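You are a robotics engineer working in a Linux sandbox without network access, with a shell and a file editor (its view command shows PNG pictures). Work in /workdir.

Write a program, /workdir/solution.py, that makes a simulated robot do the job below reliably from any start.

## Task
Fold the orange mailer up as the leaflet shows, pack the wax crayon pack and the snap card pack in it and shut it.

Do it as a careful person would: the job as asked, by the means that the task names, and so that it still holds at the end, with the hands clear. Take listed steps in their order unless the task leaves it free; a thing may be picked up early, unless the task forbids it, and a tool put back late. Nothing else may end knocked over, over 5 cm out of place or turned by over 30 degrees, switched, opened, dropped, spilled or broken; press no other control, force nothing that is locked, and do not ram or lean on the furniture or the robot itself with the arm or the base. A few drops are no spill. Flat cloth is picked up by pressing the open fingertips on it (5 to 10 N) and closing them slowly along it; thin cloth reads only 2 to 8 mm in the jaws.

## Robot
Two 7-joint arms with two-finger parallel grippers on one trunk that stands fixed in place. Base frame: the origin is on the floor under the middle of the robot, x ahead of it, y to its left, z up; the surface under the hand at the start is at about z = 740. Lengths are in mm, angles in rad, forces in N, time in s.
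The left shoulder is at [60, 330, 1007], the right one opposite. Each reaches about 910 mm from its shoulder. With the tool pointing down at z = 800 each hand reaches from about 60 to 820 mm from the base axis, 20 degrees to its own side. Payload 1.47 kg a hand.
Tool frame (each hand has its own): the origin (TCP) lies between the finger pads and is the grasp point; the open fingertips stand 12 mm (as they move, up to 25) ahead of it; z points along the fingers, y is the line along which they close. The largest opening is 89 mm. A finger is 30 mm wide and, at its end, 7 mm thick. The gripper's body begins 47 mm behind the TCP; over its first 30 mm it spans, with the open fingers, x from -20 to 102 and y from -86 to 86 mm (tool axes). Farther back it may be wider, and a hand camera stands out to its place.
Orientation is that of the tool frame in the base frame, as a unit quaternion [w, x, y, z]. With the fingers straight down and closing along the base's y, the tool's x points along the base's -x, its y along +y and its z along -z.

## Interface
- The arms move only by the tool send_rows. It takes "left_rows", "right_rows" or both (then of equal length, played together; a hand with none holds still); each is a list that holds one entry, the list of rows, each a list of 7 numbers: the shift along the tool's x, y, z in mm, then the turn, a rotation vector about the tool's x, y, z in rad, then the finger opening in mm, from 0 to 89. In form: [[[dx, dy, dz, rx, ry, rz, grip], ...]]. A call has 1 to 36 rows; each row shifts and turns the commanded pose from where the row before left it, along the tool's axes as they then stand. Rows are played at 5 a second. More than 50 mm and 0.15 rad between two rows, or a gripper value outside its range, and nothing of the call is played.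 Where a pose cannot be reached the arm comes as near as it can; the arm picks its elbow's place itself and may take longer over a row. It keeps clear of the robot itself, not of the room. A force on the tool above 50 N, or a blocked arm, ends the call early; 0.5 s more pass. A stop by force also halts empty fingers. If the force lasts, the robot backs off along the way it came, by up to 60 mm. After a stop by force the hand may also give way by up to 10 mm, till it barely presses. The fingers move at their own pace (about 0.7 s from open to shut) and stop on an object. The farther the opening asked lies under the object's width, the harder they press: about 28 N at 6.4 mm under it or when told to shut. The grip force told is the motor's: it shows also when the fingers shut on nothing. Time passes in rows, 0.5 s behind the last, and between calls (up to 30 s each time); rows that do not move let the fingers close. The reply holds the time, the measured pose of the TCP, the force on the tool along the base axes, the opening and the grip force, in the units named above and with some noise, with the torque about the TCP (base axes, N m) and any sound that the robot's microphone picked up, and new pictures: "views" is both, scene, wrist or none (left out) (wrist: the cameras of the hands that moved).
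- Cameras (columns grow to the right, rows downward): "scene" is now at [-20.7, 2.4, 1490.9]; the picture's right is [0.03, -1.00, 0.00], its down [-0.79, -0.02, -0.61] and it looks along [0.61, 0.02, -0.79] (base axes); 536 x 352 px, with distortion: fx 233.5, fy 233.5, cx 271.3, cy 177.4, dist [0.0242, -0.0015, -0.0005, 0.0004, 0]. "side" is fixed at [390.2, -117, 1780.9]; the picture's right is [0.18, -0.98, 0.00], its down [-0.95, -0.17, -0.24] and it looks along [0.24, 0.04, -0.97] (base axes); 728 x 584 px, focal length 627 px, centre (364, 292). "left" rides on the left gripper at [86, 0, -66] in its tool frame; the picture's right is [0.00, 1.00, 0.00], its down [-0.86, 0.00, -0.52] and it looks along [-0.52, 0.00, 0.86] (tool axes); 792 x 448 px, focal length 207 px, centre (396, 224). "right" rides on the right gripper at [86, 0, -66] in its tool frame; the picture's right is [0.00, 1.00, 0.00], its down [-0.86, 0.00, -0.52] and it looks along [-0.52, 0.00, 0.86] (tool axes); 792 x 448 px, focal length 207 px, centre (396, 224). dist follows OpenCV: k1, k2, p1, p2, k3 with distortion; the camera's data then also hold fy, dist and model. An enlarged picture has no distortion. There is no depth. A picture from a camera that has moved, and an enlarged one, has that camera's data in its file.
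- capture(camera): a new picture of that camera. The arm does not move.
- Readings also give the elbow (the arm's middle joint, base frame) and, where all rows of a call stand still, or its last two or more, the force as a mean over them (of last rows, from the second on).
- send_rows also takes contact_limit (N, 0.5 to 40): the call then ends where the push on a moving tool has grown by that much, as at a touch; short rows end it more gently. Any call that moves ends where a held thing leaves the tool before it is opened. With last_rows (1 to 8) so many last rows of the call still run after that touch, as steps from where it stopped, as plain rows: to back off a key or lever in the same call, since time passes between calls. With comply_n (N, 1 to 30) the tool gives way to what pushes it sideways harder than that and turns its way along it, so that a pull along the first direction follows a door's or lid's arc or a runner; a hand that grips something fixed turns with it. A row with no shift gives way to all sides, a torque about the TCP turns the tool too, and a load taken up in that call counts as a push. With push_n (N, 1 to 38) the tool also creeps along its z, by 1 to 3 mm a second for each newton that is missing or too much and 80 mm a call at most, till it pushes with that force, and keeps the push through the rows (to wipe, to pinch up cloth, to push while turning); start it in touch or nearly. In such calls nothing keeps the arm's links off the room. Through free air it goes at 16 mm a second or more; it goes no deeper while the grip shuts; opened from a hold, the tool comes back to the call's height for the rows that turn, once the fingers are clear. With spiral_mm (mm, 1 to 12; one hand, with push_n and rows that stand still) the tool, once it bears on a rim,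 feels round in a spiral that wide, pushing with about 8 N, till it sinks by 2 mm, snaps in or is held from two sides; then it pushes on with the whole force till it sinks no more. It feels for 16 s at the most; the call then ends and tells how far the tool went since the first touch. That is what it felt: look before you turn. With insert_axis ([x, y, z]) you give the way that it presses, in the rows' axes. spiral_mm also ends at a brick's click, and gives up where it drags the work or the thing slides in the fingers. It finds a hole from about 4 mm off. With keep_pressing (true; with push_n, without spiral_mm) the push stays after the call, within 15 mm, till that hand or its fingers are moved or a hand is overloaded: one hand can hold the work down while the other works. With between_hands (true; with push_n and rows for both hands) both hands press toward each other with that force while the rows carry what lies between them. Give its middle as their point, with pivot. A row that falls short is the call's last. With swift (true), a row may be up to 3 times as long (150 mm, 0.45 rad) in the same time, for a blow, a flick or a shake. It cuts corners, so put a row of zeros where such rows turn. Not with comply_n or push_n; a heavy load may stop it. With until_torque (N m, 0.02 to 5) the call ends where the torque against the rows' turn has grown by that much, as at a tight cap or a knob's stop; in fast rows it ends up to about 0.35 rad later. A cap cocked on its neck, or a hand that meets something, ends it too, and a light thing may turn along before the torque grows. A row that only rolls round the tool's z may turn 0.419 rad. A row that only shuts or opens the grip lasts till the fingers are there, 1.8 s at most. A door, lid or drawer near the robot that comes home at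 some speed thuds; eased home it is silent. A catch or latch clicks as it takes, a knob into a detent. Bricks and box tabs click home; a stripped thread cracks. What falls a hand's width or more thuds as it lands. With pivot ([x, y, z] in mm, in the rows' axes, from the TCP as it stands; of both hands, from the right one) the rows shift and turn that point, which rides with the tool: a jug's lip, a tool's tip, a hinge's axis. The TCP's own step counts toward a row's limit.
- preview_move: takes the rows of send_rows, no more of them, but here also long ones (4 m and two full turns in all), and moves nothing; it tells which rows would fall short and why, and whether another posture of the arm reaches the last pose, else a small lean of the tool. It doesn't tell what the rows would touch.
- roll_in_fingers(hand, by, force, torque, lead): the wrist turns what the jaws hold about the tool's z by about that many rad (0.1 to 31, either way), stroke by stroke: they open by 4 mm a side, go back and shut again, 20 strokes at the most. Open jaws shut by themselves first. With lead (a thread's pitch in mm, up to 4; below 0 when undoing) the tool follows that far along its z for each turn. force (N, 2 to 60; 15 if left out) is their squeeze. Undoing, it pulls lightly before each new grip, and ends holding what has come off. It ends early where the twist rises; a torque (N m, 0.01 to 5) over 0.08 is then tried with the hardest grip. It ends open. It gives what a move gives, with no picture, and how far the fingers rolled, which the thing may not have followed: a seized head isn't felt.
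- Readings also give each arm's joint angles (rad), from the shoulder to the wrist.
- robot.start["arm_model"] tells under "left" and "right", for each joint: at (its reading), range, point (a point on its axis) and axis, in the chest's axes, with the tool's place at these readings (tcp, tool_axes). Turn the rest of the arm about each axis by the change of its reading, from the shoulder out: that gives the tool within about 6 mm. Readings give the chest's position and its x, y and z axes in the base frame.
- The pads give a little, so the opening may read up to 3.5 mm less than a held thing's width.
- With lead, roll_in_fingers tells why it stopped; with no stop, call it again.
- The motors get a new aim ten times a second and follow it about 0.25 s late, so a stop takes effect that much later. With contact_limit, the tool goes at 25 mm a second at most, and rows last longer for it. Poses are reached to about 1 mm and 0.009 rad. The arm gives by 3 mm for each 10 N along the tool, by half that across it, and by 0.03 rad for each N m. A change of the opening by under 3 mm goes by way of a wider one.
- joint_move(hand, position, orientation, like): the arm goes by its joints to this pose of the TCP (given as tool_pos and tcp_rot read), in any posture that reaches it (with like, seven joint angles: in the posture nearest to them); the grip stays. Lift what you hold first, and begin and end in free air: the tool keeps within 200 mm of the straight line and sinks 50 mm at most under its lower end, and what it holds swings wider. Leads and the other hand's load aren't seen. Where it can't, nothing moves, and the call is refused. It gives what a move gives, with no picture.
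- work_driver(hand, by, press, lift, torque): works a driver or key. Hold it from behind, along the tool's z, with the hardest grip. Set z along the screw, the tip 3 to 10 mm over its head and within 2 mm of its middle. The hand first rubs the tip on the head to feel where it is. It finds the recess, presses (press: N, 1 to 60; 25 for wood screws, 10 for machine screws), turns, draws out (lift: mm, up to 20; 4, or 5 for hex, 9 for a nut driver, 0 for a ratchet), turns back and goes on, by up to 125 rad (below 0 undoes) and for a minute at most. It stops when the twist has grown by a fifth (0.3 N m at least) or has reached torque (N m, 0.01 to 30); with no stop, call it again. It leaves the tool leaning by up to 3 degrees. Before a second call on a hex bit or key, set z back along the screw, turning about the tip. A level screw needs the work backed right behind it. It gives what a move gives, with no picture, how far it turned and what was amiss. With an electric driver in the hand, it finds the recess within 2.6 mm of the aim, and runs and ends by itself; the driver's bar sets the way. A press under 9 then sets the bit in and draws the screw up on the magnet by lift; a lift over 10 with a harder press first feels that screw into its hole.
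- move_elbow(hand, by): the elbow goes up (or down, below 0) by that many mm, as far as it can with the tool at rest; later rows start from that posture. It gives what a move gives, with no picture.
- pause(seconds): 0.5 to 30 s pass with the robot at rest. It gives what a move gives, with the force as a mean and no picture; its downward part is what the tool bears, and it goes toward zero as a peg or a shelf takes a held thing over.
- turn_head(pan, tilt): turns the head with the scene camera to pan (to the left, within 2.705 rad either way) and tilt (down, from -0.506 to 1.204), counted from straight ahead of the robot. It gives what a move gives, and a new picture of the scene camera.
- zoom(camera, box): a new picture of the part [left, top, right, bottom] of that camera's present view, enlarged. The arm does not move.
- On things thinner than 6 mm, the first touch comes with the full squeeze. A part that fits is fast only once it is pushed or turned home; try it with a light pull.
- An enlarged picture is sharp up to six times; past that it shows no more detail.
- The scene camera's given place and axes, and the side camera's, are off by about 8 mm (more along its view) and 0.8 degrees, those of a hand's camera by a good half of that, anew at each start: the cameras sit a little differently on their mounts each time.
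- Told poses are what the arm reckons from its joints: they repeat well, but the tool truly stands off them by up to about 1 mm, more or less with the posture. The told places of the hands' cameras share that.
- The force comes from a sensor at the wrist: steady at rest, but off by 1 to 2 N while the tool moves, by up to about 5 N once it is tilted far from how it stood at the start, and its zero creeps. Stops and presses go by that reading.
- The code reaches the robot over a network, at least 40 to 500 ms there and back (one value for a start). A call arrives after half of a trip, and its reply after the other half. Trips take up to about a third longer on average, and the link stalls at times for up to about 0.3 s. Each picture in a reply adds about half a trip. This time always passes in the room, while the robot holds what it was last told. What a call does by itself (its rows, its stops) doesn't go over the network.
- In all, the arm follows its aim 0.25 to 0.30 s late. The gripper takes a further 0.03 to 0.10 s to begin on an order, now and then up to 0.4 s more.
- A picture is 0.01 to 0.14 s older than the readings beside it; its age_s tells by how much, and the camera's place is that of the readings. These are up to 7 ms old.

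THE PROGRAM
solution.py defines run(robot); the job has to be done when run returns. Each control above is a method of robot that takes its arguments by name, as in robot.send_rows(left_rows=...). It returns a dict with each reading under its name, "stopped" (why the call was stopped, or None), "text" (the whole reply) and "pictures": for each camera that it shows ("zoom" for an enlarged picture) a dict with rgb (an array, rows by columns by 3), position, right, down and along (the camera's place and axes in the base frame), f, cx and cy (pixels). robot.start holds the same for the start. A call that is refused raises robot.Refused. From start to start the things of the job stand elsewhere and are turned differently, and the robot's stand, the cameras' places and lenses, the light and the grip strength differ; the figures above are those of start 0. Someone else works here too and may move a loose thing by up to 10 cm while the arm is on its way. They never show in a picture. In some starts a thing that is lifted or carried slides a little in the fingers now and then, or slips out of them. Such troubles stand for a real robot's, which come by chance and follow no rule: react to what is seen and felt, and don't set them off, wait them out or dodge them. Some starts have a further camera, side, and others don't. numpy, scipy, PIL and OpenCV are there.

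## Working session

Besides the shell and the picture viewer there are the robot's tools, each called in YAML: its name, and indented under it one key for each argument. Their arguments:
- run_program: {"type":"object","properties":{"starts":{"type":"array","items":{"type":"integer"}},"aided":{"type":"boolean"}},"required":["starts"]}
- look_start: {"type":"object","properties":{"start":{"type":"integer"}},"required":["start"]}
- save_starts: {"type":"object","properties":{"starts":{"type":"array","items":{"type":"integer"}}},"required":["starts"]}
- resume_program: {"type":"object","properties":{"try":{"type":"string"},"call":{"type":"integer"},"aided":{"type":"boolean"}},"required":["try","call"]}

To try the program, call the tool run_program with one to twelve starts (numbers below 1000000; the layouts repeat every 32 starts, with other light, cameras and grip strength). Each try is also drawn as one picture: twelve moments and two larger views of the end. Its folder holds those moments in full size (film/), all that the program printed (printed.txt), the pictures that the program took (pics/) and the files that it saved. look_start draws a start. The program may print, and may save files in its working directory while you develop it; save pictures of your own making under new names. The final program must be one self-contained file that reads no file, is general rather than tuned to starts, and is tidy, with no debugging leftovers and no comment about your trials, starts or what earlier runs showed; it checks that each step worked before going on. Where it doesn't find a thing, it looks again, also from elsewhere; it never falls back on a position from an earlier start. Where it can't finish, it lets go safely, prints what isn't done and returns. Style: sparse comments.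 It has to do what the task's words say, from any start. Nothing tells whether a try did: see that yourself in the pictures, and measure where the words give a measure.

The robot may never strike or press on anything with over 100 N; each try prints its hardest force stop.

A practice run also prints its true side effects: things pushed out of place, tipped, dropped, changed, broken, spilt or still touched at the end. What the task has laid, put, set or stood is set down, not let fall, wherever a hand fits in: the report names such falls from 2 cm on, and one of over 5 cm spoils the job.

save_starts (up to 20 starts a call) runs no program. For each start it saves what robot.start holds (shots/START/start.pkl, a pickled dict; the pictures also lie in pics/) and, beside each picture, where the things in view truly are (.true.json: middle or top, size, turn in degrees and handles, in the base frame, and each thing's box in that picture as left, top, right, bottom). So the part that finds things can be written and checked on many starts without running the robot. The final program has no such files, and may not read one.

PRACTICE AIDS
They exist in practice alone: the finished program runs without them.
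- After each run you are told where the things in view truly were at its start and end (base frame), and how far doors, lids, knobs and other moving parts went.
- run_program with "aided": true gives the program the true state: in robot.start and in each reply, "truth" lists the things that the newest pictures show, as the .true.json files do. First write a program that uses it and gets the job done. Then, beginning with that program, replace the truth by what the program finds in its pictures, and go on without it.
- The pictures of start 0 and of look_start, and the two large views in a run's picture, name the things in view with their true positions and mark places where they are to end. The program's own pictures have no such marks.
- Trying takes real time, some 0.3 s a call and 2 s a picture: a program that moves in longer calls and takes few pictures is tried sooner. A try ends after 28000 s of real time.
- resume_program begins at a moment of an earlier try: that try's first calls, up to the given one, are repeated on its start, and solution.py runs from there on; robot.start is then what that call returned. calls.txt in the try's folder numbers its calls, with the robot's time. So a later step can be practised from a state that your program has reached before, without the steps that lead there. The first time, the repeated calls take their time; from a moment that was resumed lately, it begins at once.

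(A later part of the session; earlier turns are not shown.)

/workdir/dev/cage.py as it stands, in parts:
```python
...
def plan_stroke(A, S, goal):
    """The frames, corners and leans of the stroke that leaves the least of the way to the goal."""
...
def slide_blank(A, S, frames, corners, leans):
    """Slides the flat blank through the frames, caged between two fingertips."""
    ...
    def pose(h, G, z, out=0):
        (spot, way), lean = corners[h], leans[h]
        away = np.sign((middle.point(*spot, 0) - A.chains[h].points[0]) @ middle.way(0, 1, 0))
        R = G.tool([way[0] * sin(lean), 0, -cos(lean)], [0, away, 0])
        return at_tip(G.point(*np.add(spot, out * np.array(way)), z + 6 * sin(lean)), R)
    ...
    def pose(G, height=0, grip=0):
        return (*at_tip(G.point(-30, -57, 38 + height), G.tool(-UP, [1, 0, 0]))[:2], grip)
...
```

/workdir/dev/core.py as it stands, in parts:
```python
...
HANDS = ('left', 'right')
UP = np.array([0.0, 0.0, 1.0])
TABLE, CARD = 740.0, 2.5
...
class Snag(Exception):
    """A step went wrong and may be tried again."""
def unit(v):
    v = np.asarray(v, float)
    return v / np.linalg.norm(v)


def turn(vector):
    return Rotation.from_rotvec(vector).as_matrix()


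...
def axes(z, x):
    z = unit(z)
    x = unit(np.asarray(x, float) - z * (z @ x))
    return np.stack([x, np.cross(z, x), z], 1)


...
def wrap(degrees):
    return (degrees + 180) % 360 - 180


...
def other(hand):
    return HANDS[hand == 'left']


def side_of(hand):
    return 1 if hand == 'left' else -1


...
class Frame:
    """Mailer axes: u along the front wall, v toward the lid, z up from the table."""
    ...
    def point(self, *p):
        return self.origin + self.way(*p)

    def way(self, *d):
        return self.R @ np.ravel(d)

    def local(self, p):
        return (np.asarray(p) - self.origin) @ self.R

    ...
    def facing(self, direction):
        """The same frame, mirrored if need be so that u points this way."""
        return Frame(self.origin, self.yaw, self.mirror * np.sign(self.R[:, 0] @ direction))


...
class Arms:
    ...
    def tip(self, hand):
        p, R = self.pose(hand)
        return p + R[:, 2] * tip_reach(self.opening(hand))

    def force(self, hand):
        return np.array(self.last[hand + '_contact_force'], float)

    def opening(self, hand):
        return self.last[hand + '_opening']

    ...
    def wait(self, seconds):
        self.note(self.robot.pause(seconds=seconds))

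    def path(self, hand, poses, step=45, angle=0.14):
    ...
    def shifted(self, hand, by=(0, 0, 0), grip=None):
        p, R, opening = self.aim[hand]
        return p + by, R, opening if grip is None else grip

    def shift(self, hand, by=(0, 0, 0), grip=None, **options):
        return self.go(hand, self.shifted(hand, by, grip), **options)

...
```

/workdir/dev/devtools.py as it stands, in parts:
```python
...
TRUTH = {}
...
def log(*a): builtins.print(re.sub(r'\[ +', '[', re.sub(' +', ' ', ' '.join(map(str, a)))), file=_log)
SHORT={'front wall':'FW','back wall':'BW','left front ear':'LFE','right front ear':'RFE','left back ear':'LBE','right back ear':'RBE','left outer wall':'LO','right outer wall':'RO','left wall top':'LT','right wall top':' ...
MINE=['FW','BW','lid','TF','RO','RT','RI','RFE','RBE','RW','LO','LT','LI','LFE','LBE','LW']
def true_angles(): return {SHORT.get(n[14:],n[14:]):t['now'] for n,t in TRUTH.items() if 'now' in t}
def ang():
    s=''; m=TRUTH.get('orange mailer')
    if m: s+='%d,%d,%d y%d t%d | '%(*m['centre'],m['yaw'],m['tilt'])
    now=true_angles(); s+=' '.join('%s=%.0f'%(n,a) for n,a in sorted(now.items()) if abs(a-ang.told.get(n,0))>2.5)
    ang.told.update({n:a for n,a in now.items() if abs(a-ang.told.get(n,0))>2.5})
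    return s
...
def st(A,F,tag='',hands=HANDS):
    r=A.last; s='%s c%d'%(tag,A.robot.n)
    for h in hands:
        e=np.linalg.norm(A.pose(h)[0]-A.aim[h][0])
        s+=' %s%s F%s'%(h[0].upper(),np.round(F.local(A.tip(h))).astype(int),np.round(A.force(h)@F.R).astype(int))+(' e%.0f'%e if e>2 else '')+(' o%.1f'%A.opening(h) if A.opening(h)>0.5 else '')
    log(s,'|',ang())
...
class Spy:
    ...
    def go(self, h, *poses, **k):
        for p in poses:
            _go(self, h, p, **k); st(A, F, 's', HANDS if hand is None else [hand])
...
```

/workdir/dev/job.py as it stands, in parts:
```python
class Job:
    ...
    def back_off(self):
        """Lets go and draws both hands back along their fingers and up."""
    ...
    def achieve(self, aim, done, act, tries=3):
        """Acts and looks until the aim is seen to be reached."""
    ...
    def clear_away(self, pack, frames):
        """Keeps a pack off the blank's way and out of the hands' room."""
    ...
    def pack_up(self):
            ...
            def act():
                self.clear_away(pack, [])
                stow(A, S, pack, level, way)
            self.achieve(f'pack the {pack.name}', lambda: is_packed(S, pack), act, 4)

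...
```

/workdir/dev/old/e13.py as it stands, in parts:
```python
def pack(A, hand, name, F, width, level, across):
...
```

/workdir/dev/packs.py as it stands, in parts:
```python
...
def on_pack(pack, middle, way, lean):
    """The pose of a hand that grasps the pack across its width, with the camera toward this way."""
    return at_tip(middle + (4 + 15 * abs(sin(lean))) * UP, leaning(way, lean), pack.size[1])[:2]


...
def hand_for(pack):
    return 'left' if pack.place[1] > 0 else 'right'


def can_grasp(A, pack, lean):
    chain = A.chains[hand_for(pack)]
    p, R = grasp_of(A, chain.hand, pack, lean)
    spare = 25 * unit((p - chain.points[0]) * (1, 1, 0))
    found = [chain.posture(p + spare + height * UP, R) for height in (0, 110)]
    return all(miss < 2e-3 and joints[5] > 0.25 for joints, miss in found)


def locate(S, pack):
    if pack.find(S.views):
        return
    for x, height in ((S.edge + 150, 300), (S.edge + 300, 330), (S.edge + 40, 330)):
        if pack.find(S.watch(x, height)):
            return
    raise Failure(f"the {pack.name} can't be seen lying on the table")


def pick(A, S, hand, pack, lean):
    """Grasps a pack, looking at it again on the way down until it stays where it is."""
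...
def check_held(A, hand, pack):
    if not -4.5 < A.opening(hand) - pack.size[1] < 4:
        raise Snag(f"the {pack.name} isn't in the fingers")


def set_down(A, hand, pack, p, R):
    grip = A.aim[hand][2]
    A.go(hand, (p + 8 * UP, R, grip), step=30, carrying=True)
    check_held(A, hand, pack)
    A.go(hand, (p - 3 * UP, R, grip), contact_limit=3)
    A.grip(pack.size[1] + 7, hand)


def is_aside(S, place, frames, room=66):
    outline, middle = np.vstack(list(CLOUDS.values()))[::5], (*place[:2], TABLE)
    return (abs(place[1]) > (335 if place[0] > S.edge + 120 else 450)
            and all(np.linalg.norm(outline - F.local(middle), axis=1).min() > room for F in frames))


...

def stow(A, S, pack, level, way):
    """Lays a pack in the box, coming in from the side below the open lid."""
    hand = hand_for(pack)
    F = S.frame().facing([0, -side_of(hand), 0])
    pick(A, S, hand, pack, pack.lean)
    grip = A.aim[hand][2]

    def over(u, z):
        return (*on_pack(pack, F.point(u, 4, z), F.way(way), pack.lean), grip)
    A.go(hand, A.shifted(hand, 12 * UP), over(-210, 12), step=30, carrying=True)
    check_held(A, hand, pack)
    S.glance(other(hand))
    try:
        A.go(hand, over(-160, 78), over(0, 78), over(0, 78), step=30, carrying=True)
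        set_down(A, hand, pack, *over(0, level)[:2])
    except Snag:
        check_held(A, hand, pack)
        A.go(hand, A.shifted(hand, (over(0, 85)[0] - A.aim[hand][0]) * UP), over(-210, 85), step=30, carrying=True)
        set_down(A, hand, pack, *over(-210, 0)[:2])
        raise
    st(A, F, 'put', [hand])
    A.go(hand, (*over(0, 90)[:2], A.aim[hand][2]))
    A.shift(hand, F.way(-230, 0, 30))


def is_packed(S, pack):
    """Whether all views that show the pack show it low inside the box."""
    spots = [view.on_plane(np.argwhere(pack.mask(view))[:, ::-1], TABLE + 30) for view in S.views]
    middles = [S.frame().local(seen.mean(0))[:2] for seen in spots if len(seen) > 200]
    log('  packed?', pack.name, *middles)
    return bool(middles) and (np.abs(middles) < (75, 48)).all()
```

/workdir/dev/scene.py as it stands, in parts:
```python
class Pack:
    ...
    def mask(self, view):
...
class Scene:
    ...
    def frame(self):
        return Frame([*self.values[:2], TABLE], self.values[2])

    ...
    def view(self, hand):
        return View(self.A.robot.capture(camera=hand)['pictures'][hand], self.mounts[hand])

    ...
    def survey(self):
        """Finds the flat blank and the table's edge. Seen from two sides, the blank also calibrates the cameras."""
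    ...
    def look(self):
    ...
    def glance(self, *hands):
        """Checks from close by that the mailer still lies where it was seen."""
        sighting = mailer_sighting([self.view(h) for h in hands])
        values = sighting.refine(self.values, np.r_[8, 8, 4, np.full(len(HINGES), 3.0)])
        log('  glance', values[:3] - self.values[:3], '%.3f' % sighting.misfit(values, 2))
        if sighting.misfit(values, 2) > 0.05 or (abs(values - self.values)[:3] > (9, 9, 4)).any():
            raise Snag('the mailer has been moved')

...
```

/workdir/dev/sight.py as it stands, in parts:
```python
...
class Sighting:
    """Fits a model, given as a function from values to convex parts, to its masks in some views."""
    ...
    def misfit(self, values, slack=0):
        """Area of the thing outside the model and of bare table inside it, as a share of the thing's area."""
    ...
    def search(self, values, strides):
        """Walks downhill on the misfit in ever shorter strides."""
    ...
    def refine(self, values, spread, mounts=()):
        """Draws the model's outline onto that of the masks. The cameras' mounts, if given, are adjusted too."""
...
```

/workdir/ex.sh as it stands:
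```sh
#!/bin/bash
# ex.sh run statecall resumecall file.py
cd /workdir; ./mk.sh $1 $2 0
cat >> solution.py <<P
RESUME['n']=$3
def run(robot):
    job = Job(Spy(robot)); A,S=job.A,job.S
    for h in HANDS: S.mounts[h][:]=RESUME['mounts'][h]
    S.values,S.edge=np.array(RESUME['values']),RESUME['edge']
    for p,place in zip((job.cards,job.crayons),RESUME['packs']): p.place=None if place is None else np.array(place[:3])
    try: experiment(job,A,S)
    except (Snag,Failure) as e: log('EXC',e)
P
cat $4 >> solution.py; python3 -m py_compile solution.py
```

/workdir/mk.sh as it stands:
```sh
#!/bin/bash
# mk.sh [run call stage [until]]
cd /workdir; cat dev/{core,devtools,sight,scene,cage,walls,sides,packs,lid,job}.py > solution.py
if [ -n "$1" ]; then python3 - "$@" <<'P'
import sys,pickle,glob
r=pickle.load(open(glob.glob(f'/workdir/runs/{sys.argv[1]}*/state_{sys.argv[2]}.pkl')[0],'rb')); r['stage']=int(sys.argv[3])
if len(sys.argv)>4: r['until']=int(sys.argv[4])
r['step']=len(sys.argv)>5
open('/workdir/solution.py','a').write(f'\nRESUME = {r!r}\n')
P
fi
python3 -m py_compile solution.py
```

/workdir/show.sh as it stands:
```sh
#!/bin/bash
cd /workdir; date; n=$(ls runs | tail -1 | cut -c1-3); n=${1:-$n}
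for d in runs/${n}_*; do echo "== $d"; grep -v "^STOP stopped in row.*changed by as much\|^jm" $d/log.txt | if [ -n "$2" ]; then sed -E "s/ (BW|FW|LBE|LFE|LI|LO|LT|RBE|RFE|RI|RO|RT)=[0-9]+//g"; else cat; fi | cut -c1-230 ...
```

```bash
cd /workdir && cat > tmp/e3.py <<'P'
def experiment(job,A,S):
    hand='right'; pack=job.cards; F = S.frame().facing([0, -side_of(hand), 0]); grip=48
    def over(u, z): return (*on_pack(pack, F.point(u, 4, z), F.way((0,1,0)), pack.lean), grip)
    def show():
        t=TRUTH[pack.name]; log(np.round(F.local(A.tip(hand))),'o%.1f g%.0f'%(A.opening(hand),A.last[hand+'_grasp_force']),np.round(A.force(hand),1),'pack',np.round(F.local(t['centre'])),t['yaw'],'t',t['tilt'],ang())
    A.aim[hand]=(*A.aim[hand][:2],grip)
    A.wait(0.5); show()
    for p in A.path(hand,[over(-160,78),over(0,78)],30):
        A.go(hand,p,carrying=True); show()
P
./ex.sh 049_start11 288 298 tmp/e3.py; ls runs/049_start11/pics | tail -60 | grep png | tr '\n' ' '; grep -n "" runs/049_start11/captures.txt | cut -c1-16 | grep -A3 " *:29[0-9] "
```

```text
294_right.png 297_left.png 319_left.png 320_right.png 324_right.png 332_left.png 333_right.png 338_right.png 340_right.png 344_left.png 355_left.png 356_right.png 361_right.png 363_right.png 373_left.png 374_right.png 378_right.png 380_right.png 385_left.png 394_left.png 395_right.png 399_left.png 401_left.png 406_right.png 415_left.png 416_right.png 420_left.png 421_right.png 464_left.png 465_right.png 57:292 right {'F
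58:294 right {'F
59:298 left {'FW
60:309 left {'FW
61:310 right {'F
62:314 right {'F
```

resume_program:
  try: "049_start11"
  call: 298
  aided: true

```text
start 11: the program ran to its end; ended at 625 s after 10 calls; force stops 0; side effects: gm cards is still touched; picture: runs/050_start11/film.png
truly, at the start (base frame, mm): orange mailer middle [506.0, 67.0, 741.0], turned -47.0 degrees; wax crayon pack middle [506.0, 451.0, 749.0], turned 50.0 degrees; orange mailer inside top [508.0, 69.0, 743.0], turned -47.0 degrees; snap card pack middle [460.0, -174.0, 749.0], turned -143.0 degrees; orange mailer front wall middle [442.0, 6.0, 741.0], turned to 0.0 degrees (shut 90.0, open 0.0); orange mailer left inner wall middle [372.0, 208.0, 741.0], turned to 0.0 degrees (shut 90.0, open 0.0); orange mailer left wall top middle [396.0, 183.0, 741.0], turned to 0.0 degrees (shut 90.0, open 0.0); orange mailer right front ear middle [521.0, -77.0, 741.0], turned to -0.0 degrees (shut 90.0, open 0.0); orange mailer left outer wall middle [420.0, 157.0, 741.0], turned to -0.0 degrees (shut 90.0, open 0.0); orange mailer left back ear middle [490.0, 210.0, 741.0], turned to 0.0 degrees (shut 90.0, open 0.0); orange mailer left front ear middle [364.0, 91.0, 741.0], turned to -0.0 degrees (shut 90.0, open 0.0); orange mailer left lid wing middle [560.0, 263.0, 741.0], turned to 0.0 degrees (shut 90.0, open 0.0); orange mailer right outer wall middle [591.0, -24.0, 741.0], turned to -0.0 degrees (shut 90.0, open 0.0); orange mailer back wall middle [570.0, 127.0, 741.0], turned to -0.0 degrees (shut 90.0, open 0.0); orange mailer right wall top middle [615.0, -50.0, 741.0], turned to 0.0 degrees (shut 90.0, open 0.0); orange mailer right inner wall middle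 [639.0, -75.0, 741.0], turned to 0.0 degrees (shut 90.0, open 0.0)
truly, at the end (base frame, mm): orange mailer middle [485.0, 104.0, 741.0], turned -92.0 degrees; wax crayon pack middle [506.0, 451.0, 749.0], turned 50.0 degrees; orange mailer inside top [489.0, 104.0, 743.0], turned -92.0 degrees; snap card pack middle [497.0, -3.0, 815.0], turned 173.0 degrees; orange mailer right wall top middle [481.0, 14.0, 804.0], turned to 91.2 degrees (shut 90.0, open 0.0); orange mailer right outer wall middle [481.0, 11.0, 773.0], turned to 89.6 degrees (shut 90.0, open 0.0); orange mailer right inner wall middle [482.0, 18.0, 773.0], turned to 88.2 degrees (shut 90.0, open 0.0); orange mailer right back ear middle [513.0, 13.0, 772.0], turned to 89.5 degrees (shut 90.0, open 0.0); orange mailer right front ear middle [450.0, 15.0, 772.0], turned to 89.5 degrees (shut 90.0, open 0.0); orange mailer right lid wing middle [581.0, -5.0, 839.0], turned to 0.0 degrees (shut 90.0, open 0.0); orange mailer front wall middle [429.0, 106.0, 773.0], turned to 89.7 degrees (shut 90.0, open 0.0); orange mailer back wall middle [542.0, 102.0, 773.0], turned to 88.8 degrees (shut 90.0, open 0.0); orange mailer lid middle [585.0, 100.0, 839.0], turned to -49.5 degrees (shut 90.0, open 0.0); orange mailer left lid wing middle [590.0, 205.0, 840.0], turned to 1.1 degrees (shut 90.0, open 0.0); orange mailer left wall top middle [489.0, 194.0, 805.0], turned to 88.9 degrees (shut 90.0, open 0.0); orange mailer tuck flap middle [649.0, 97.0, 892.0], turned to -0.0 degrees (shut 90.0, open 0.0)
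truly, parts that move: orange mailer front wall turns from 90 (shut) to 0 (open) degrees: 0 at the start, 0 to 152.3 on the way, 89.7 at the end; orange mailer left inner wall turns from 90 (shut) to 0 (open) degrees: 0 at the start, 0 to 109 on the way, 90.4 at the end; orange mailer left wall top turns from 90 (shut) to 0 (open) degrees: 0 at the start, 0 to 99.2 on the way, 88.9 at the end; orange mailer right front ear turns from 90 (shut) to 0 (open) degrees: -0 at the start, -49.3 to 157.6 on the way, 89.5 at the end; orange mailer left outer wall turns from 90 (shut) to 0 (open) degrees: -0 at the start, -0.5 to 90.4 on the way, 89.6 at the end; orange mailer left back ear turns from 90 (shut) to 0 (open) degrees: 0 at the start, -69.9 to 154.4 on the way, 89.5 at the end; orange mailer left front ear turns from 90 (shut) to 0 (open) degrees: -0 at the start, -49.3 to 157.7 on the way, 89.5 at the end; orange mailer left lid wing turns from 90 (shut) to 0 (open) degrees: 0 at the start, 0 to 3.9 on the way, 1.1 at the end
```

```bash
cd /workdir && ./show.sh
```

```text
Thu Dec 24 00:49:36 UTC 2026
== runs/050_start11
[-210. 4. 21.] o56.9 g21 [1. 0.7 0.7] pack [-213. 14. 10.] 173.0 t 0 480,1,741 y-90 t0 | BW=89 FW=90 LO=90 LT=89 RBE=90 RFE=90 RI=88 RO=90 RT=92 lid=-48
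[-193. 4. 43.] o56.4 g20 [0.7 0.4 -0.2] pack [-197. 16. 31.] 173.0 t 0 480,1,741 y-90 t0 | 
[-177. 4. 64.] o56.4 g20 [0.5 0.4 -0.4] pack [-181. 15. 52.] 173.0 t 0 480,1,741 y-90 t0 | 
[-160. 4. 86.] o56.4 g21 [1. 0.3 -0.8] pack [-164. 16. 75.] 173.0 t 0 480,1,741 y-90 t0 | 
[-134. 4. 86.] o56.4 g20 [0.9 0.3 -0.2] pack [-137. 16. 74.] 173.0 t 0 480,1,741 y-90 t0 | LI=90
[-107. 5. 85.] o56.4 g20 [0.5 0. -0.8] pack [-110. 16. 74.] 173.0 t 0 484,20,741 y-93 t0 | 
[-80. 5. 87.] o56.4 g21 [0.1 0.2 2. ] pack [-84. 16. 75.] 173.0 t 0 487,31,741 y-93 t0 | 
[-53. 4. 87.] o56.4 g21 [-0.3 -0.8 3.5] pack [-57. 16. 75.] 173.0 t 0 487,54,741 y-93 t0 | 
[-26. 4. 87.] o56.4 g21 [-0.2 -0.1 3.8] pack [-29. 15. 75.] 173.0 t 0 486,78,741 y-93 t0 | 
[0. 4. 87.] o56.4 g20 [-0.8 -0.7 4.1] pack [-3. 15. 75.] 173.0 t 0 485,104,741 y-92 t0 | 
```

```bash
cd /workdir && python3 - <<'P'
def sub(f,a,b):
    s=open(f).read(); assert s.count(a)==1,(f,a,s.count(a)); open(f,'w').write(s.replace(a,b))
s=open('dev/packs.py').read()
old=s[s.index('def stow('):s.index('def is_packed(')]
new='''def slide_in_hand(A, S, hand, pack):
    """How far the hand's camera shows the pack to have slid since it was grasped."""
    check_held(A, hand, pack)
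    view, (p, R) = S.view(hand), A.pose(hand)
    way = unit(R[:, 0] * (1, 1, 0))
    middle, ways = p - on_pack(pack, 0, way, pack.lean)[0], np.array([way, UP])

    def parts(values):
        return [pack.cloud @ axes(UP, way).T @ turn(UP * np.radians(values[2])).T + middle + values[:2] @ ways]
    sighting = Sighting(parts, [view], [pack.mask(view)])
    values = sighting.refine(sighting.search([0, 0, 0], [4, 4, 3]), [8, 8, 5])
    log('  slide', values, '%.3f' % sighting.misfit(values, 1), pack.name in TRUTH and ways @ (TRUTH[pack.name]['centre'] - middle - UP * pack.size[2] / 2))
    return values[:2] @ ways


def stow(A, S, pack, level, way):
    """Lays a pack in the box, coming in low from the side."""
    hand = hand_for(pack)
    F = S.frame().facing([0, -side_of(hand), 0])

    def over(u, z):
        return on_pack(pack, F.point(u, 2, z), F.way(way), pack.lean)

    def carry(*poses):
        A.go(hand, *[(p, R, A.aim[hand][2]) for p, R, *_ in poses], step=30, carrying=True)
    pick(A, S, hand, pack, pack.lean)
    carry(A.shifted(hand, 12 * UP), over(-220, 12))
    try:
        S.glance(other(hand))
        if np.linalg.norm(slide_in_hand(A, S, hand, pack)) > 6:
            raise Snag(f'the {pack.name} has slid in the fingers')
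        carry(over(-170, 92), over(0, 92))
        p, R = over(0, level)
        p -= slide_in_hand(A, S, hand, pack).clip(-15, 15)
        carry((p + (92 - level) * UP, R))
        set_down(A, hand, pack, p, R)
    except Snag:
        check_held(A, hand, pack)
        if F.local(A.tip(hand))[0] > -170:
            carry(A.shifted(hand, (over(0, 92)[0] - A.aim[hand][0]) * UP), over(-220, 92))
        set_down(A, hand, pack, *over(-220, 0))
        raise
    st(A, F, 'put', [hand])
    A.go(hand, (*over(0, 90), A.aim[hand][2]))
    A.shift(hand, F.way(-230, 0, 30))


'''
s=s.replace(old,new)
old=s[s.index('def set_down('):s.index('def is_aside(')]
new='''def set_down(A, hand, pack, p, R):
    grip = A.aim[hand][2]
    if A.aim[hand][0][2] > p[2] + 20:
        A.go(hand, (p + 16 * UP, R, grip), step=30, carrying=True)
    check_held(A, hand, pack)
    A.go(hand, (p - 8 * UP, R, grip), contact_limit=3)
    A.grip(pack.size[1] + 7, hand)


'''
s=s.replace(old,new)
open('dev/packs.py','w').write(s)
sub('dev/job.py','''                self.clear_away(pack, [])
                stow(A, S, pack, level, way)
            self.achieve(f'pack the {pack.name}', lambda: is_packed(S, pack), act, 4)''','''                locate(S, pack)
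                if not can_grasp(A, pack, pack.lean):
                    self.clear_away(pack, [])
                stow(A, S, pack, level, way)
            self.achieve(f'pack the {pack.name}', lambda: is_packed(S, pack), act, 6)''')
P
cat > tmp/e3.py <<'P'
def experiment(job,A,S):
    hand='right'; pack=job.cards
    A.aim[hand]=(*A.aim[hand][:2],48)
    A.wait(0.5)
    slide_in_hand(A,S,hand,pack)
    set_down(A,hand,pack,*on_pack(pack,S.frame().facing([0,1,0]).point(-210,4,0),S.frame().way(0,1,0),15))
    job.back_off(); S.look(); job.pack_up()
P
./ex.sh 049_start11 288 298 tmp/e3.py
```

```text
(no output)
```

resume_program:
  try: "049_start11"
  call: 298
  aided: true

```text
start 11: the program ran to its end; ended at 728 s after 72 calls; force stops 0; side effects: none; picture: runs/051_start11/film.png
truly, at the start (base frame, mm): orange mailer middle [506.0, 67.0, 741.0], turned -47.0 degrees; wax crayon pack middle [506.0, 451.0, 749.0], turned 50.0 degrees; orange mailer inside top [508.0, 69.0, 743.0], turned -47.0 degrees; snap card pack middle [460.0, -174.0, 749.0], turned -143.0 degrees; orange mailer front wall middle [442.0, 6.0, 741.0], turned to 0.0 degrees (shut 90.0, open 0.0); orange mailer left inner wall middle [372.0, 208.0, 741.0], turned to 0.0 degrees (shut 90.0, open 0.0); orange mailer left wall top middle [396.0, 183.0, 741.0], turned to 0.0 degrees (shut 90.0, open 0.0); orange mailer right front ear middle [521.0, -77.0, 741.0], turned to -0.0 degrees (shut 90.0, open 0.0); orange mailer left outer wall middle [420.0, 157.0, 741.0], turned to -0.0 degrees (shut 90.0, open 0.0); orange mailer left back ear middle [490.0, 210.0, 741.0], turned to 0.0 degrees (shut 90.0, open 0.0); orange mailer left front ear middle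 [364.0, 91.0, 741.0], turned to -0.0 degrees (shut 90.0, open 0.0); orange mailer left lid wing middle [560.0, 263.0, 741.0], turned to 0.0 degrees (shut 90.0, open 0.0); orange mailer right outer wall middle [591.0, -24.0, 741.0], turned to -0.0 degrees (shut 90.0, open 0.0); orange mailer back wall middle [570.0, 127.0, 741.0], turned to -0.0 degrees (shut 90.0, open 0.0); orange mailer right wall top middle [615.0, -50.0, 741.0], turned to 0.0 degrees (shut 90.0, open 0.0); orange mailer right inner wall middle [639.0, -75.0, 741.0], turned to 0.0 degrees (shut 90.0, open 0.0)
truly, at the end (base frame, mm): orange mailer middle [480.0, 1.0, 741.0], turned -90.0 degrees; wax crayon pack middle [485.0, 1.0, 771.0], turned -90.0 degrees; orange mailer inside top [484.0, 1.0, 743.0], turned -90.0 degrees; snap card pack middle [487.0, -1.0, 752.0], turned -180.0 degrees; orange mailer right lid wing middle [580.0, -104.0, 841.0], turned to 1.1 degrees (shut 90.0, open 0.0); orange mailer left lid wing middle [580.0, 106.0, 841.0], turned to 1.1 degrees (shut 90.0, open 0.0); orange mailer left wall top middle [480.0, 91.0, 805.0], turned to 88.9 degrees (shut 90.0, open 0.0); orange mailer right wall top middle [481.0, -89.0, 804.0], turned to 91.7 degrees (shut 90.0, open 0.0); orange mailer right outer wall middle [481.0, -93.0, 773.0], turned to 89.6 degrees (shut 90.0, open 0.0); orange mailer left outer wall middle [480.0, 94.0, 773.0], turned to 89.6 degrees (shut 90.0, open 0.0); orange mailer left inner wall middle [480.0, 87.0, 774.0], turned to 90.4 degrees (shut 90.0, open 0.0); orange mailer right inner wall middle [481.0, -86.0, 773.0], turned to 87.6 degrees (shut 90.0, open 0.0); orange mailer lid middle [580.0, 1.0, 840.0], turned to -47.9 degrees (shut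 90.0, open 0.0); orange mailer tuck flap middle [642.0, 1.0, 895.0], turned to -0.0 degrees (shut 90.0, open 0.0); orange mailer back wall middle [538.0, 1.0, 773.0], turned to 88.8 degrees (shut 90.0, open 0.0); orange mailer front wall middle [424.0, 1.0, 773.0], turned to 89.7 degrees (shut 90.0, open 0.0)
truly, parts that move: orange mailer front wall turns from 90 (shut) to 0 (open) degrees: 0 at the start, 0 to 89.7 on the way, 89.7 at the end; orange mailer left inner wall turns from 90 (shut) to 0 (open) degrees: 0 at the start, 0 to 90.4 on the way, 90.4 at the end; orange mailer left wall top turns from 90 (shut) to 0 (open) degrees: 0 at the start, 0 to 88.9 on the way, 88.9 at the end; orange mailer right front ear turns from 90 (shut) to 0 (open) degrees: -0 at the start, -0 to -0 on the way, -0 at the end; orange mailer left outer wall turns from 90 (shut) to 0 (open) degrees: -0 at the start, -0 to 89.6 on the way, 89.6 at the end; orange mailer left back ear turns from 90 (shut) to 0 (open) degrees: 0 at the start, 0 to 89.5 on the way, 89.5 at the end; orange mailer left front ear turns from 90 (shut) to 0 (open) degrees: -0 at the start, -0 to 89.5 on the way, 89.5 at the end; orange mailer left lid wing turns from 90 (shut) to 0 (open) degrees: 0 at the start, 0 to 1.1 on the way, 1.1 at the end
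```

```bash
cd /workdir && ./show.sh "" x; ls runs/051_start11/pics/*.png | tr '\n' ' ' | sed 's/runs[^ ]*pics.//g'
```

```text
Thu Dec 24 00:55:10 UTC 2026
== runs/051_start11
 slide [11.3 -16.9 -6.4] 0.006 [10.7 -12.1]
 look [482.1 -0.6 -89.9] 0.000 err [2.1 -1.6 0.1](nan)(nan)(nan)(nan)
 packed? snap card pack [183.8 20.8] [217.9 23.3]
 pack snap [493.6 -208.6 -10.3] 0.000 err [-3.4 4.4 -3.3] z749 t0
 pack snap [493.6 -208.6 -10.3] 0.000 err [-3.4 4.4 -3.3] z749 t0
park snap card pack [493.6 -208.6 -10.3] [590. -380. 740.] 0
 pack snap [495.9 -212.3 -7.1] 0.000 err [-1.1 0.7 -0.1] z749 t0
 pack snap [497.9 -212. -8. ] 0.000 err [0.9 1. -1. ] z749 t0
grasp c316 R[211 16 4] F[0 1 0] o55.9 | 480,1,741 y-90 t0 | lid=-48
 look [482.2 -0.8 -89.8] 0.000 err [2.2 -1.8 0.2](nan)(nan)
MARK move the snap card pack aside call 324 t=650 480,1,741 y-90 t0 |
 pack snap [590.4 -380.1 0.4] 0.000 err [0.4 -0.1 0.4] z749 t0
 pack snap [590.2 -378.4 0.4] 0.000 err [0.2 1.6 0.4] z749 t0
 pack snap [589.8 -378.6 0.6] 0.000 err [-0.2 1.4 0.6] z749 t0
grasp c332 R[377 106 8] F[-1 0 0] o55.9 | 480,1,741 y-90 t0 | 
 glance [-1. -0.7 -0.1] 0.000
 slide [-1.2 -5.4 0.2] 0.009 [1. 0.5]
 slide [-1.7 -5.1 -0.3] 0.027 [0.8 -0.2]
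put c341 R[0 4 12] F[0 1 0] o63.1 | 480,1,741 y-90 t0 |
 look [482.6 -0.3 -89.9] 0.000 err [2.6 -1.3 0.1](nan)
MARK pack the snap card pack call 347 t=687 480,1,741 y-90 t0 | 
 packed? snap card pack [-13.4 8.5] [11.9 9.1]
 packed? wax crayon pack [-444.2 35.3] [-396.1 30.3]
 pack wax [506.3 451.7 50.1] 0.000 err [0.3 0.7 0.1] z749 t0
 pack wax [506.4 448.2 49.3] 0.000 err [0.4 -2.8 -0.7] z749 t0
 pack wax [506.4 448. 49.7] 0.001 err [0.4 -3. -0.3] z749 t0
grasp c355 L[-447 25 4] F[0 1 0] o52.1 | 480,1,741 y-90 t0 | 
 glance [-0.9 3.8 -0.3] 0.000
 slide [1.5 -1.7 0.6] 0.000 [1.4 -0.7]
 slide [1.3 -0.8 -0.7] 0.006 [1.1 0.3]
put c364 L[-2 2 28] F[0 1 0] o59.3 | 480,1,741 y-90 t0 | 
 look [482.8 -0.9 -89.9] 0.000 err [2.8 -1.9 0.1](nan)
MARK pack the wax crayon pack call 370 t=726 480,1,741 y-90 t0 | 
 packed? wax crayon pack [7.5 0.4] [-9.8 0.6]
346_left.png 348_right.png 355_left.png 356_right.png 360_right.png 362_right.png 372_left.png 373_right.png 377_right.png 379_right.png 383_left.png 384_right.png 386_right.png 396_left.png 397_right.png 401_left.png 403_left.png 407_right.png 408_left.png 410_left.png 420_left.png 421_right.png 
```

```bash
cd /workdir; python3 - <<'P'
def sub(f,a,b):
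    s=open(f).read(); assert s.count(a)==1,(f,a,s.count(a)); open(f,'w').write(s.replace(a,b))
sub('dev/packs.py','''def slide_in_hand(A, S, hand, pack):
    """How far the hand's camera shows the pack to have slid since it was grasped."""''','''def seat_in_hand(A, S, hand, pack):
    """How far forward and upward of its usual place in the fingers the hand's camera shows the pack."""''')
sub('dev/packs.py',"    return values[:2] @ ways\n","    return values[:2]\n")
sub('dev/packs.py','''    carry(A.shifted(hand, 12 * UP), over(-220, 12))
    try:
        S.glance(other(hand))
        if np.linalg.norm(slide_in_hand(A, S, hand, pack)) > 6:''','''    seat = seat_in_hand(A, S, hand, pack)
    carry(A.shifted(hand, 12 * UP), over(-220, 12))
    try:
        S.glance(other(hand))
        if np.linalg.norm(seat_in_hand(A, S, hand, pack) - seat) > 7:''')
sub('dev/packs.py',"        p -= slide_in_hand(A, S, hand, pack).clip(-15, 15)\n","        p -= (seat_in_hand(A, S, hand, pack) - seat).clip(-15, (15, 0)) @ [F.way(way), UP]\n")
P
cat > tmp/e2.py <<'P'
def experiment(job,A,S):
    S.survey()
    side = 1 if abs(wrap(S.values[2])) < 90 else -1
    goal=Frame([max(S.edge+79,394),-40*side,TABLE],-90+78*side)
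    frames,corners,leans=plan_stroke(A,S,goal)
    real=A.together
    def together(poses,**k):
        if 'contact_limit' not in k: return real(poses,**k)
        for i in range(len(frames)):
            hit=real({h:p[i:i+1] for h,p in poses.items()},contact_limit=18)
            if hit: log('  HIT',A.last['text'][:300].replace('\n',' '))
            log(i,*['%s %s F%s'%(h[0],np.round(A.tip(h)-[0,0,TABLE],1),np.round(A.force(h))) for h in HANDS],ang())
            if hit: real({h:p[i:i+1] for h,p in poses.items()})
    A.together=together
    slide_blank(A,S,frames,corners,leans)
P
ls runs/049_start7/*.pkl | head -3; ./ex.sh 049_start7 $(ls runs/049_start7/state_??.pkl | head -1 | sed 's/.*_//; s/.pkl//') 0 tmp/e2.py
```

```text
runs/049_start7/state_102.pkl
runs/049_start7/state_131.pkl
runs/049_start7/state_144.pkl
```

run_program:
  starts: [7]
  aided: true

```text
start 7: the program ran to its end; ended at 70 s after 49 calls; force stops 0; side effects: none; picture: runs/052_start7/film.png
truly, at the start (base frame, mm): orange mailer middle [580.0, -13.0, 741.0], turned -62.0 degrees; wax crayon pack middle [628.0, 405.0, 749.0], turned 158.0 degrees; orange mailer inside top [584.0, -11.0, 743.0], turned -62.0 degrees; snap card pack middle [554.0, -338.0, 749.0], turned -124.0 degrees; orange mailer left inner wall middle [489.0, 159.0, 741.0], turned to 0.0 degrees (shut 90.0, open 0.0); orange mailer left wall top middle [505.0, 128.0, 741.0], turned to 0.0 degrees (shut 90.0, open 0.0); orange mailer left outer wall middle [522.0, 98.0, 741.0], turned to -0.0 degrees (shut 90.0, open 0.0); orange mailer left front ear middle [450.0, 48.0, 741.0], turned to -0.0 degrees (shut 90.0, open 0.0); orange mailer left back ear middle [603.0, 129.0, 741.0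], turned to 0.0 degrees (shut 90.0, open 0.0); orange mailer front wall middle [503.0, -54.0, 741.0], turned to 0.0 degrees (shut 90.0, open 0.0); orange mailer right front ear middle [558.0, -155.0, 741.0], turned to -0.0 degrees (shut 90.0, open 0.0); orange mailer left lid wing middle [685.0, 162.0, 741.0], turned to 0.0 degrees (shut 90.0, open 0.0); orange mailer back wall middle [658.0, 29.0, 741.0], turned to -0.0 degrees (shut 90.0, open 0.0); orange mailer right outer wall middle [639.0, -123.0, 741.0], turned to -0.0 degrees (shut 90.0, open 0.0); orange mailer right wall top middle [655.0, -154.0, 741.0], turned to 0.0 degrees (shut 90.0, open 0.0); orange mailer right inner wall middle [671.0, -184.0, 741.0], turned to 0.0 degrees (shut 90.0, open 0.0)
truly, at the end (base frame, mm): orange mailer middle [490.0, -39.0, 742.0], turned -14.0 degrees; wax crayon pack middle [628.0, 405.0, 749.0], turned 158.0 degrees; orange mailer inside top [491.0, -36.0, 743.0], turned -14.0 degrees; snap card pack middle [554.0, -338.0, 749.0], turned -124.0 degrees; orange mailer right front ear middle [582.0, -151.0, 742.0], turned to -0.0 degrees (shut 90.0, open 0.0); orange mailer left back ear middle [399.0, 72.0, 742.0], turned to 0.0 degrees (shut 90.0, open 0.0); orange mailer right wall top middle [646.0, -77.0, 742.0], turned to 0.0 degrees (shut 90.0, open 0.0); orange mailer left wall top middle [335.0, -2.0, 741.0], turned to 0.0 degrees (shut 90.0, open 0.0); orange mailer right outer wall middle [612.0, -69.0, 742.0], turned to -0.0 degrees (shut 90.0, open 0.0); orange mailer left outer wall middle [369.0, -10.0, 741.0], turned to -0.4 degrees (shut 90.0, open 0.0); orange mailer right inner wall middle [679.0, -85.0, 742.0], turned to 0.0 degrees (shut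 90.0, open 0.0); orange mailer left inner wall middle [301.0, 6.0, 741.0], turned to 0.0 degrees (shut 90.0, open 0.0); orange mailer left lid wing middle [429.0, 155.0, 742.0], turned to 0.0 degrees (shut 90.0, open 0.0); orange mailer back wall middle [511.0, 46.0, 742.0], turned to -0.0 degrees (shut 90.0, open 0.0); orange mailer front wall middle [470.0, -125.0, 742.0], turned to 0.0 degrees (shut 90.0, open 0.0); orange mailer right back ear middle [622.0, 18.0, 742.0], turned to 0.0 degrees (shut 90.0, open 0.0)
truly, parts that move: orange mailer left inner wall turns from 90 (shut) to 0 (open) degrees: 0 at the start, 0 to 0 on the way, 0 at the end; orange mailer left wall top turns from 90 (shut) to 0 (open) degrees: 0 at the start, 0 to 0 on the way, 0 at the end; orange mailer left outer wall turns from 90 (shut) to 0 (open) degrees: -0 at the start, -0.4 to -0 on the way, -0.4 at the end; orange mailer left front ear turns from 90 (shut) to 0 (open) degrees: -0 at the start, -0 to -0 on the way, 0 at the end; orange mailer left back ear turns from 90 (shut) to 0 (open) degrees: 0 at the start, 0 to 0.2 on the way, 0 at the end; orange mailer front wall turns from 90 (shut) to 0 (open) degrees: 0 at the start, 0 to 0 on the way, 0 at the end; orange mailer right front ear turns from 90 (shut) to 0 (open) degrees: -0 at the start, -0 to 0.1 on the way, -0 at the end; orange mailer left lid wing turns from 90 (shut) to 0 (open) degrees: 0 at the start, 0 to 0 on the way, 0 at the end
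```

```bash
cd /workdir && ./show.sh "" x | cut -c1-200
```

```text
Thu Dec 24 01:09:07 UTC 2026
== runs/052_start7
 blank [579.1 -13.4 297.9] 0.000 [-1.9 0.3 1. -0.2 -0. -0. ] [1.6 -0.5 0.3 0.4 0.2 0.1]
 blank [581.1 -12.9 297.8] 0.000 [-1. 3. 2.4 -0.1 -0.1 0.1] [3.8 1. 0.8 0.4 -0.1 0.2]
edge 411.0
stroke 26 [(-149.5, 74.5), (149.5, -74.5)] 0 0
 glance [0.4 0.5 0.2] 0.002
down c17 L[-158 82 1] F[-1 -2 4] e3 R[157 -82 0] F[0 0 2] | 580,-13,741 y-62 t0 | 
0 l [577.8 154.7 0.4] F[0. 2. 4.] r [585.4 -180.8 -0.4] F[-1. -2. 5.] 580,-13,741 y-62 t0 | 
1 l [567. 152. 0.4] F[2. 1. 4.] r [574.9 -181.4 -0.4] F[2. 0. 3.] 573,-13,742 y-62 t0 | 
2 l [555.7 151.1 0.4] F[2. 1. 4.] r [563.4 -183.2 -0.5] F[2. -1. 4.] 562,-14,742 y-62 t0 | 
3 l [544.3 149.3 0.4] F[2. 2. 5.] r [551.7 -184.9 -0.4] F[3. 0. 4.] 551,-16,742 y-62 t0 | 
4 l [533.3 147.7 0.5] F[3. 2. 5.] r [540.5 -186.5 -0.3] F[3. -1. 4.] 539,-18,742 y-62 t0 | 
 HIT t: 37.5 left_tool_pos: [524.7, 145.3, 764.8] left_tcp_rot: [-0.001, 0.967, 0.254, 0.0] left_contact_force: [-3.5, 1.0, 6.3] left_ft_torque: [0.09, -0.02, 0.04] left_opening: 0.0 left_grasp_force:
5 l [524.7 145.3 0.4] F[-4. 1. 6.] r [543.9 -186.6 -0.3] F[1. -0. 4.] 535,-20,742 y-60 t0 | 
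6 l [519.7 143.2 0.6] F[4. 2. 8.] r [559. -187.9 -0.4] F[-7. 1. 12.] 539,-21,742 y-57 t0 | 
7 l [510. 139.5 0.4] F[2. 2. 6.] r [569.5 -188.6 -0.4] F[-7. 0. 12.] 540,-24,742 y-54 t0 | 
8 l [502.1 135.7 0.3] F[1. 3. 9.] r [581. -188.8 -0.4] F[-8. -1. 12.] 542,-26,742 y-50 t0 | 
9 l [493.4 131.1 0.7] F[2. 2. 7.] r [592.3 -188.4 -0.6] F[-7. -1. 12.] 544,-29,742 y-47 t0 | 
10 l [486.7 126.6 0.4] F[2. 3. 8.] r [603.3 -187.4 -0.3] F[-7. -1. 12.] 546,-31,742 y-44 t0 | 
11 l [479.7 121.1 0.4] F[3. 3. 7.] r [614.3 -185.4 -0.3] F[-7. -1. 12.] 548,-32,742 y-40 t0 | 
12 l [472. 115.2 0.2] F[2. 4. 8.] r [625. -183.1 -0.4] F[-7. -2. 12.] 550,-34,742 y-37 t0 | 
 HIT t: 48.7 left_tool_pos: [467.8, 111.1, 764.8] left_tcp_rot: [0.0, 0.883, 0.47, 0.0] left_contact_force: [-1.9, -1.1, 3.3] left_ft_torque: [0.02, -0.06, -0.01] left_opening: 0.0 left_grasp_force: 1
13 l [467.8 111.1 0.4] F[-2. -1. 3.] r [630.8 -181.4 -0.3] F[1. 0. 2.] 551,-35,742 y-35 t0 | 
14 l [459.2 104.6 0.3] F[2. 3. 6.] r [645.7 -174.2 -0.5] F[-6. -2. 9.] 554,-35,742 y-30 t0 | 
15 l [453.5 97.7 0.4] F[1. 4. 6.] r [656. -169.4 -0.5] F[-5. -2. 9.] 556,-36,742 y-27 t0 | 
 HIT t: 53.5 left_tool_pos: [448.5, 90.5, 764.7] left_tcp_rot: [0.001, 0.833, 0.553, 0.002] left_contact_force: [-0.7, -1.5, 4.2] left_ft_torque: [-0.14, 0.05, 0.03] left_opening: 0.0 left_grasp_force
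16 l [448.6 90.5 0.3] F[-1. -2. 4.] r [663.9 -164.5 -0.4] F[1. 0. 4.] 557,-37,742 y-24 t0 | 
 HIT t: 55.9 left_tool_pos: [445.0, 86.1, 764.7] left_tcp_rot: [0.001, 0.824, 0.566, 0.001] left_contact_force: [-1.8, -1.1, 3.2] left_ft_torque: [-0.02, -0.09, 0.0] left_opening: 0.0 left_grasp_force
17 l [445.1 86.1 0.3] F[-2. -1. 3.] r [670.3 -160.6 -0.5] F[0. 0. 2.] 559,-37,742 y-22 t0 | 
18 l [438.5 73.8 0.4] F[1. 4. 6.] r [684.2 -153.4 -0.3] F[-3. -2. 5.] 562,-40,742 y-17 t0 | 
19 l [434.2 65.4 0.3] F[1. 4. 7.] r [693.1 -145.2 -0.4] F[-3. -2. 5.] 565,-40,741 y-13 t0 | 
20 l [423.4 64.5 0.5] F[3. 1. 5.] r [683.1 -144.9 -0.2] F[2. -0. 3.] 554,-40,742 y-13 t0 | 
21 l [411.6 64.9 0.5] F[3. 1. 5.] r [670.9 -144.9 -0.2] F[2. 0. 4.] 542,-40,742 y-13 t0 | 
22 l [398.8 64.7 -0.9] F[-1. -0. 0.] r [657.9 -145.3 -0.5] F[3. 0. 5.] 529,-40,742 y-13 t0 | 
23 l [386.8 64.7 -0.9] F[-0. -0. -0.] r [646.2 -145.5 -0.4] F[3. 0. 5.] 518,-40,742 y-13 t0 | 
24 l [374.3 65.1 -1.2] F[-1. -0. -0.] r [634. -145.1 -0.4] F[2. -0. 5.] 506,-40,742 y-13 t0 | 
25 l [362.5 65.1 -1.2] F[0. 0. -0.] r [621.9 -145.3 -0.4] F[3. -0. 5.] 494,-40,742 y-13 t0 | 
moved [490. -40.] -12 c48 L[-147 76 -1] F[0 0 0] e3 R[151 -76 0] F[3 0 5] e3 | 494,-40,742 y-13 t0 | 
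```

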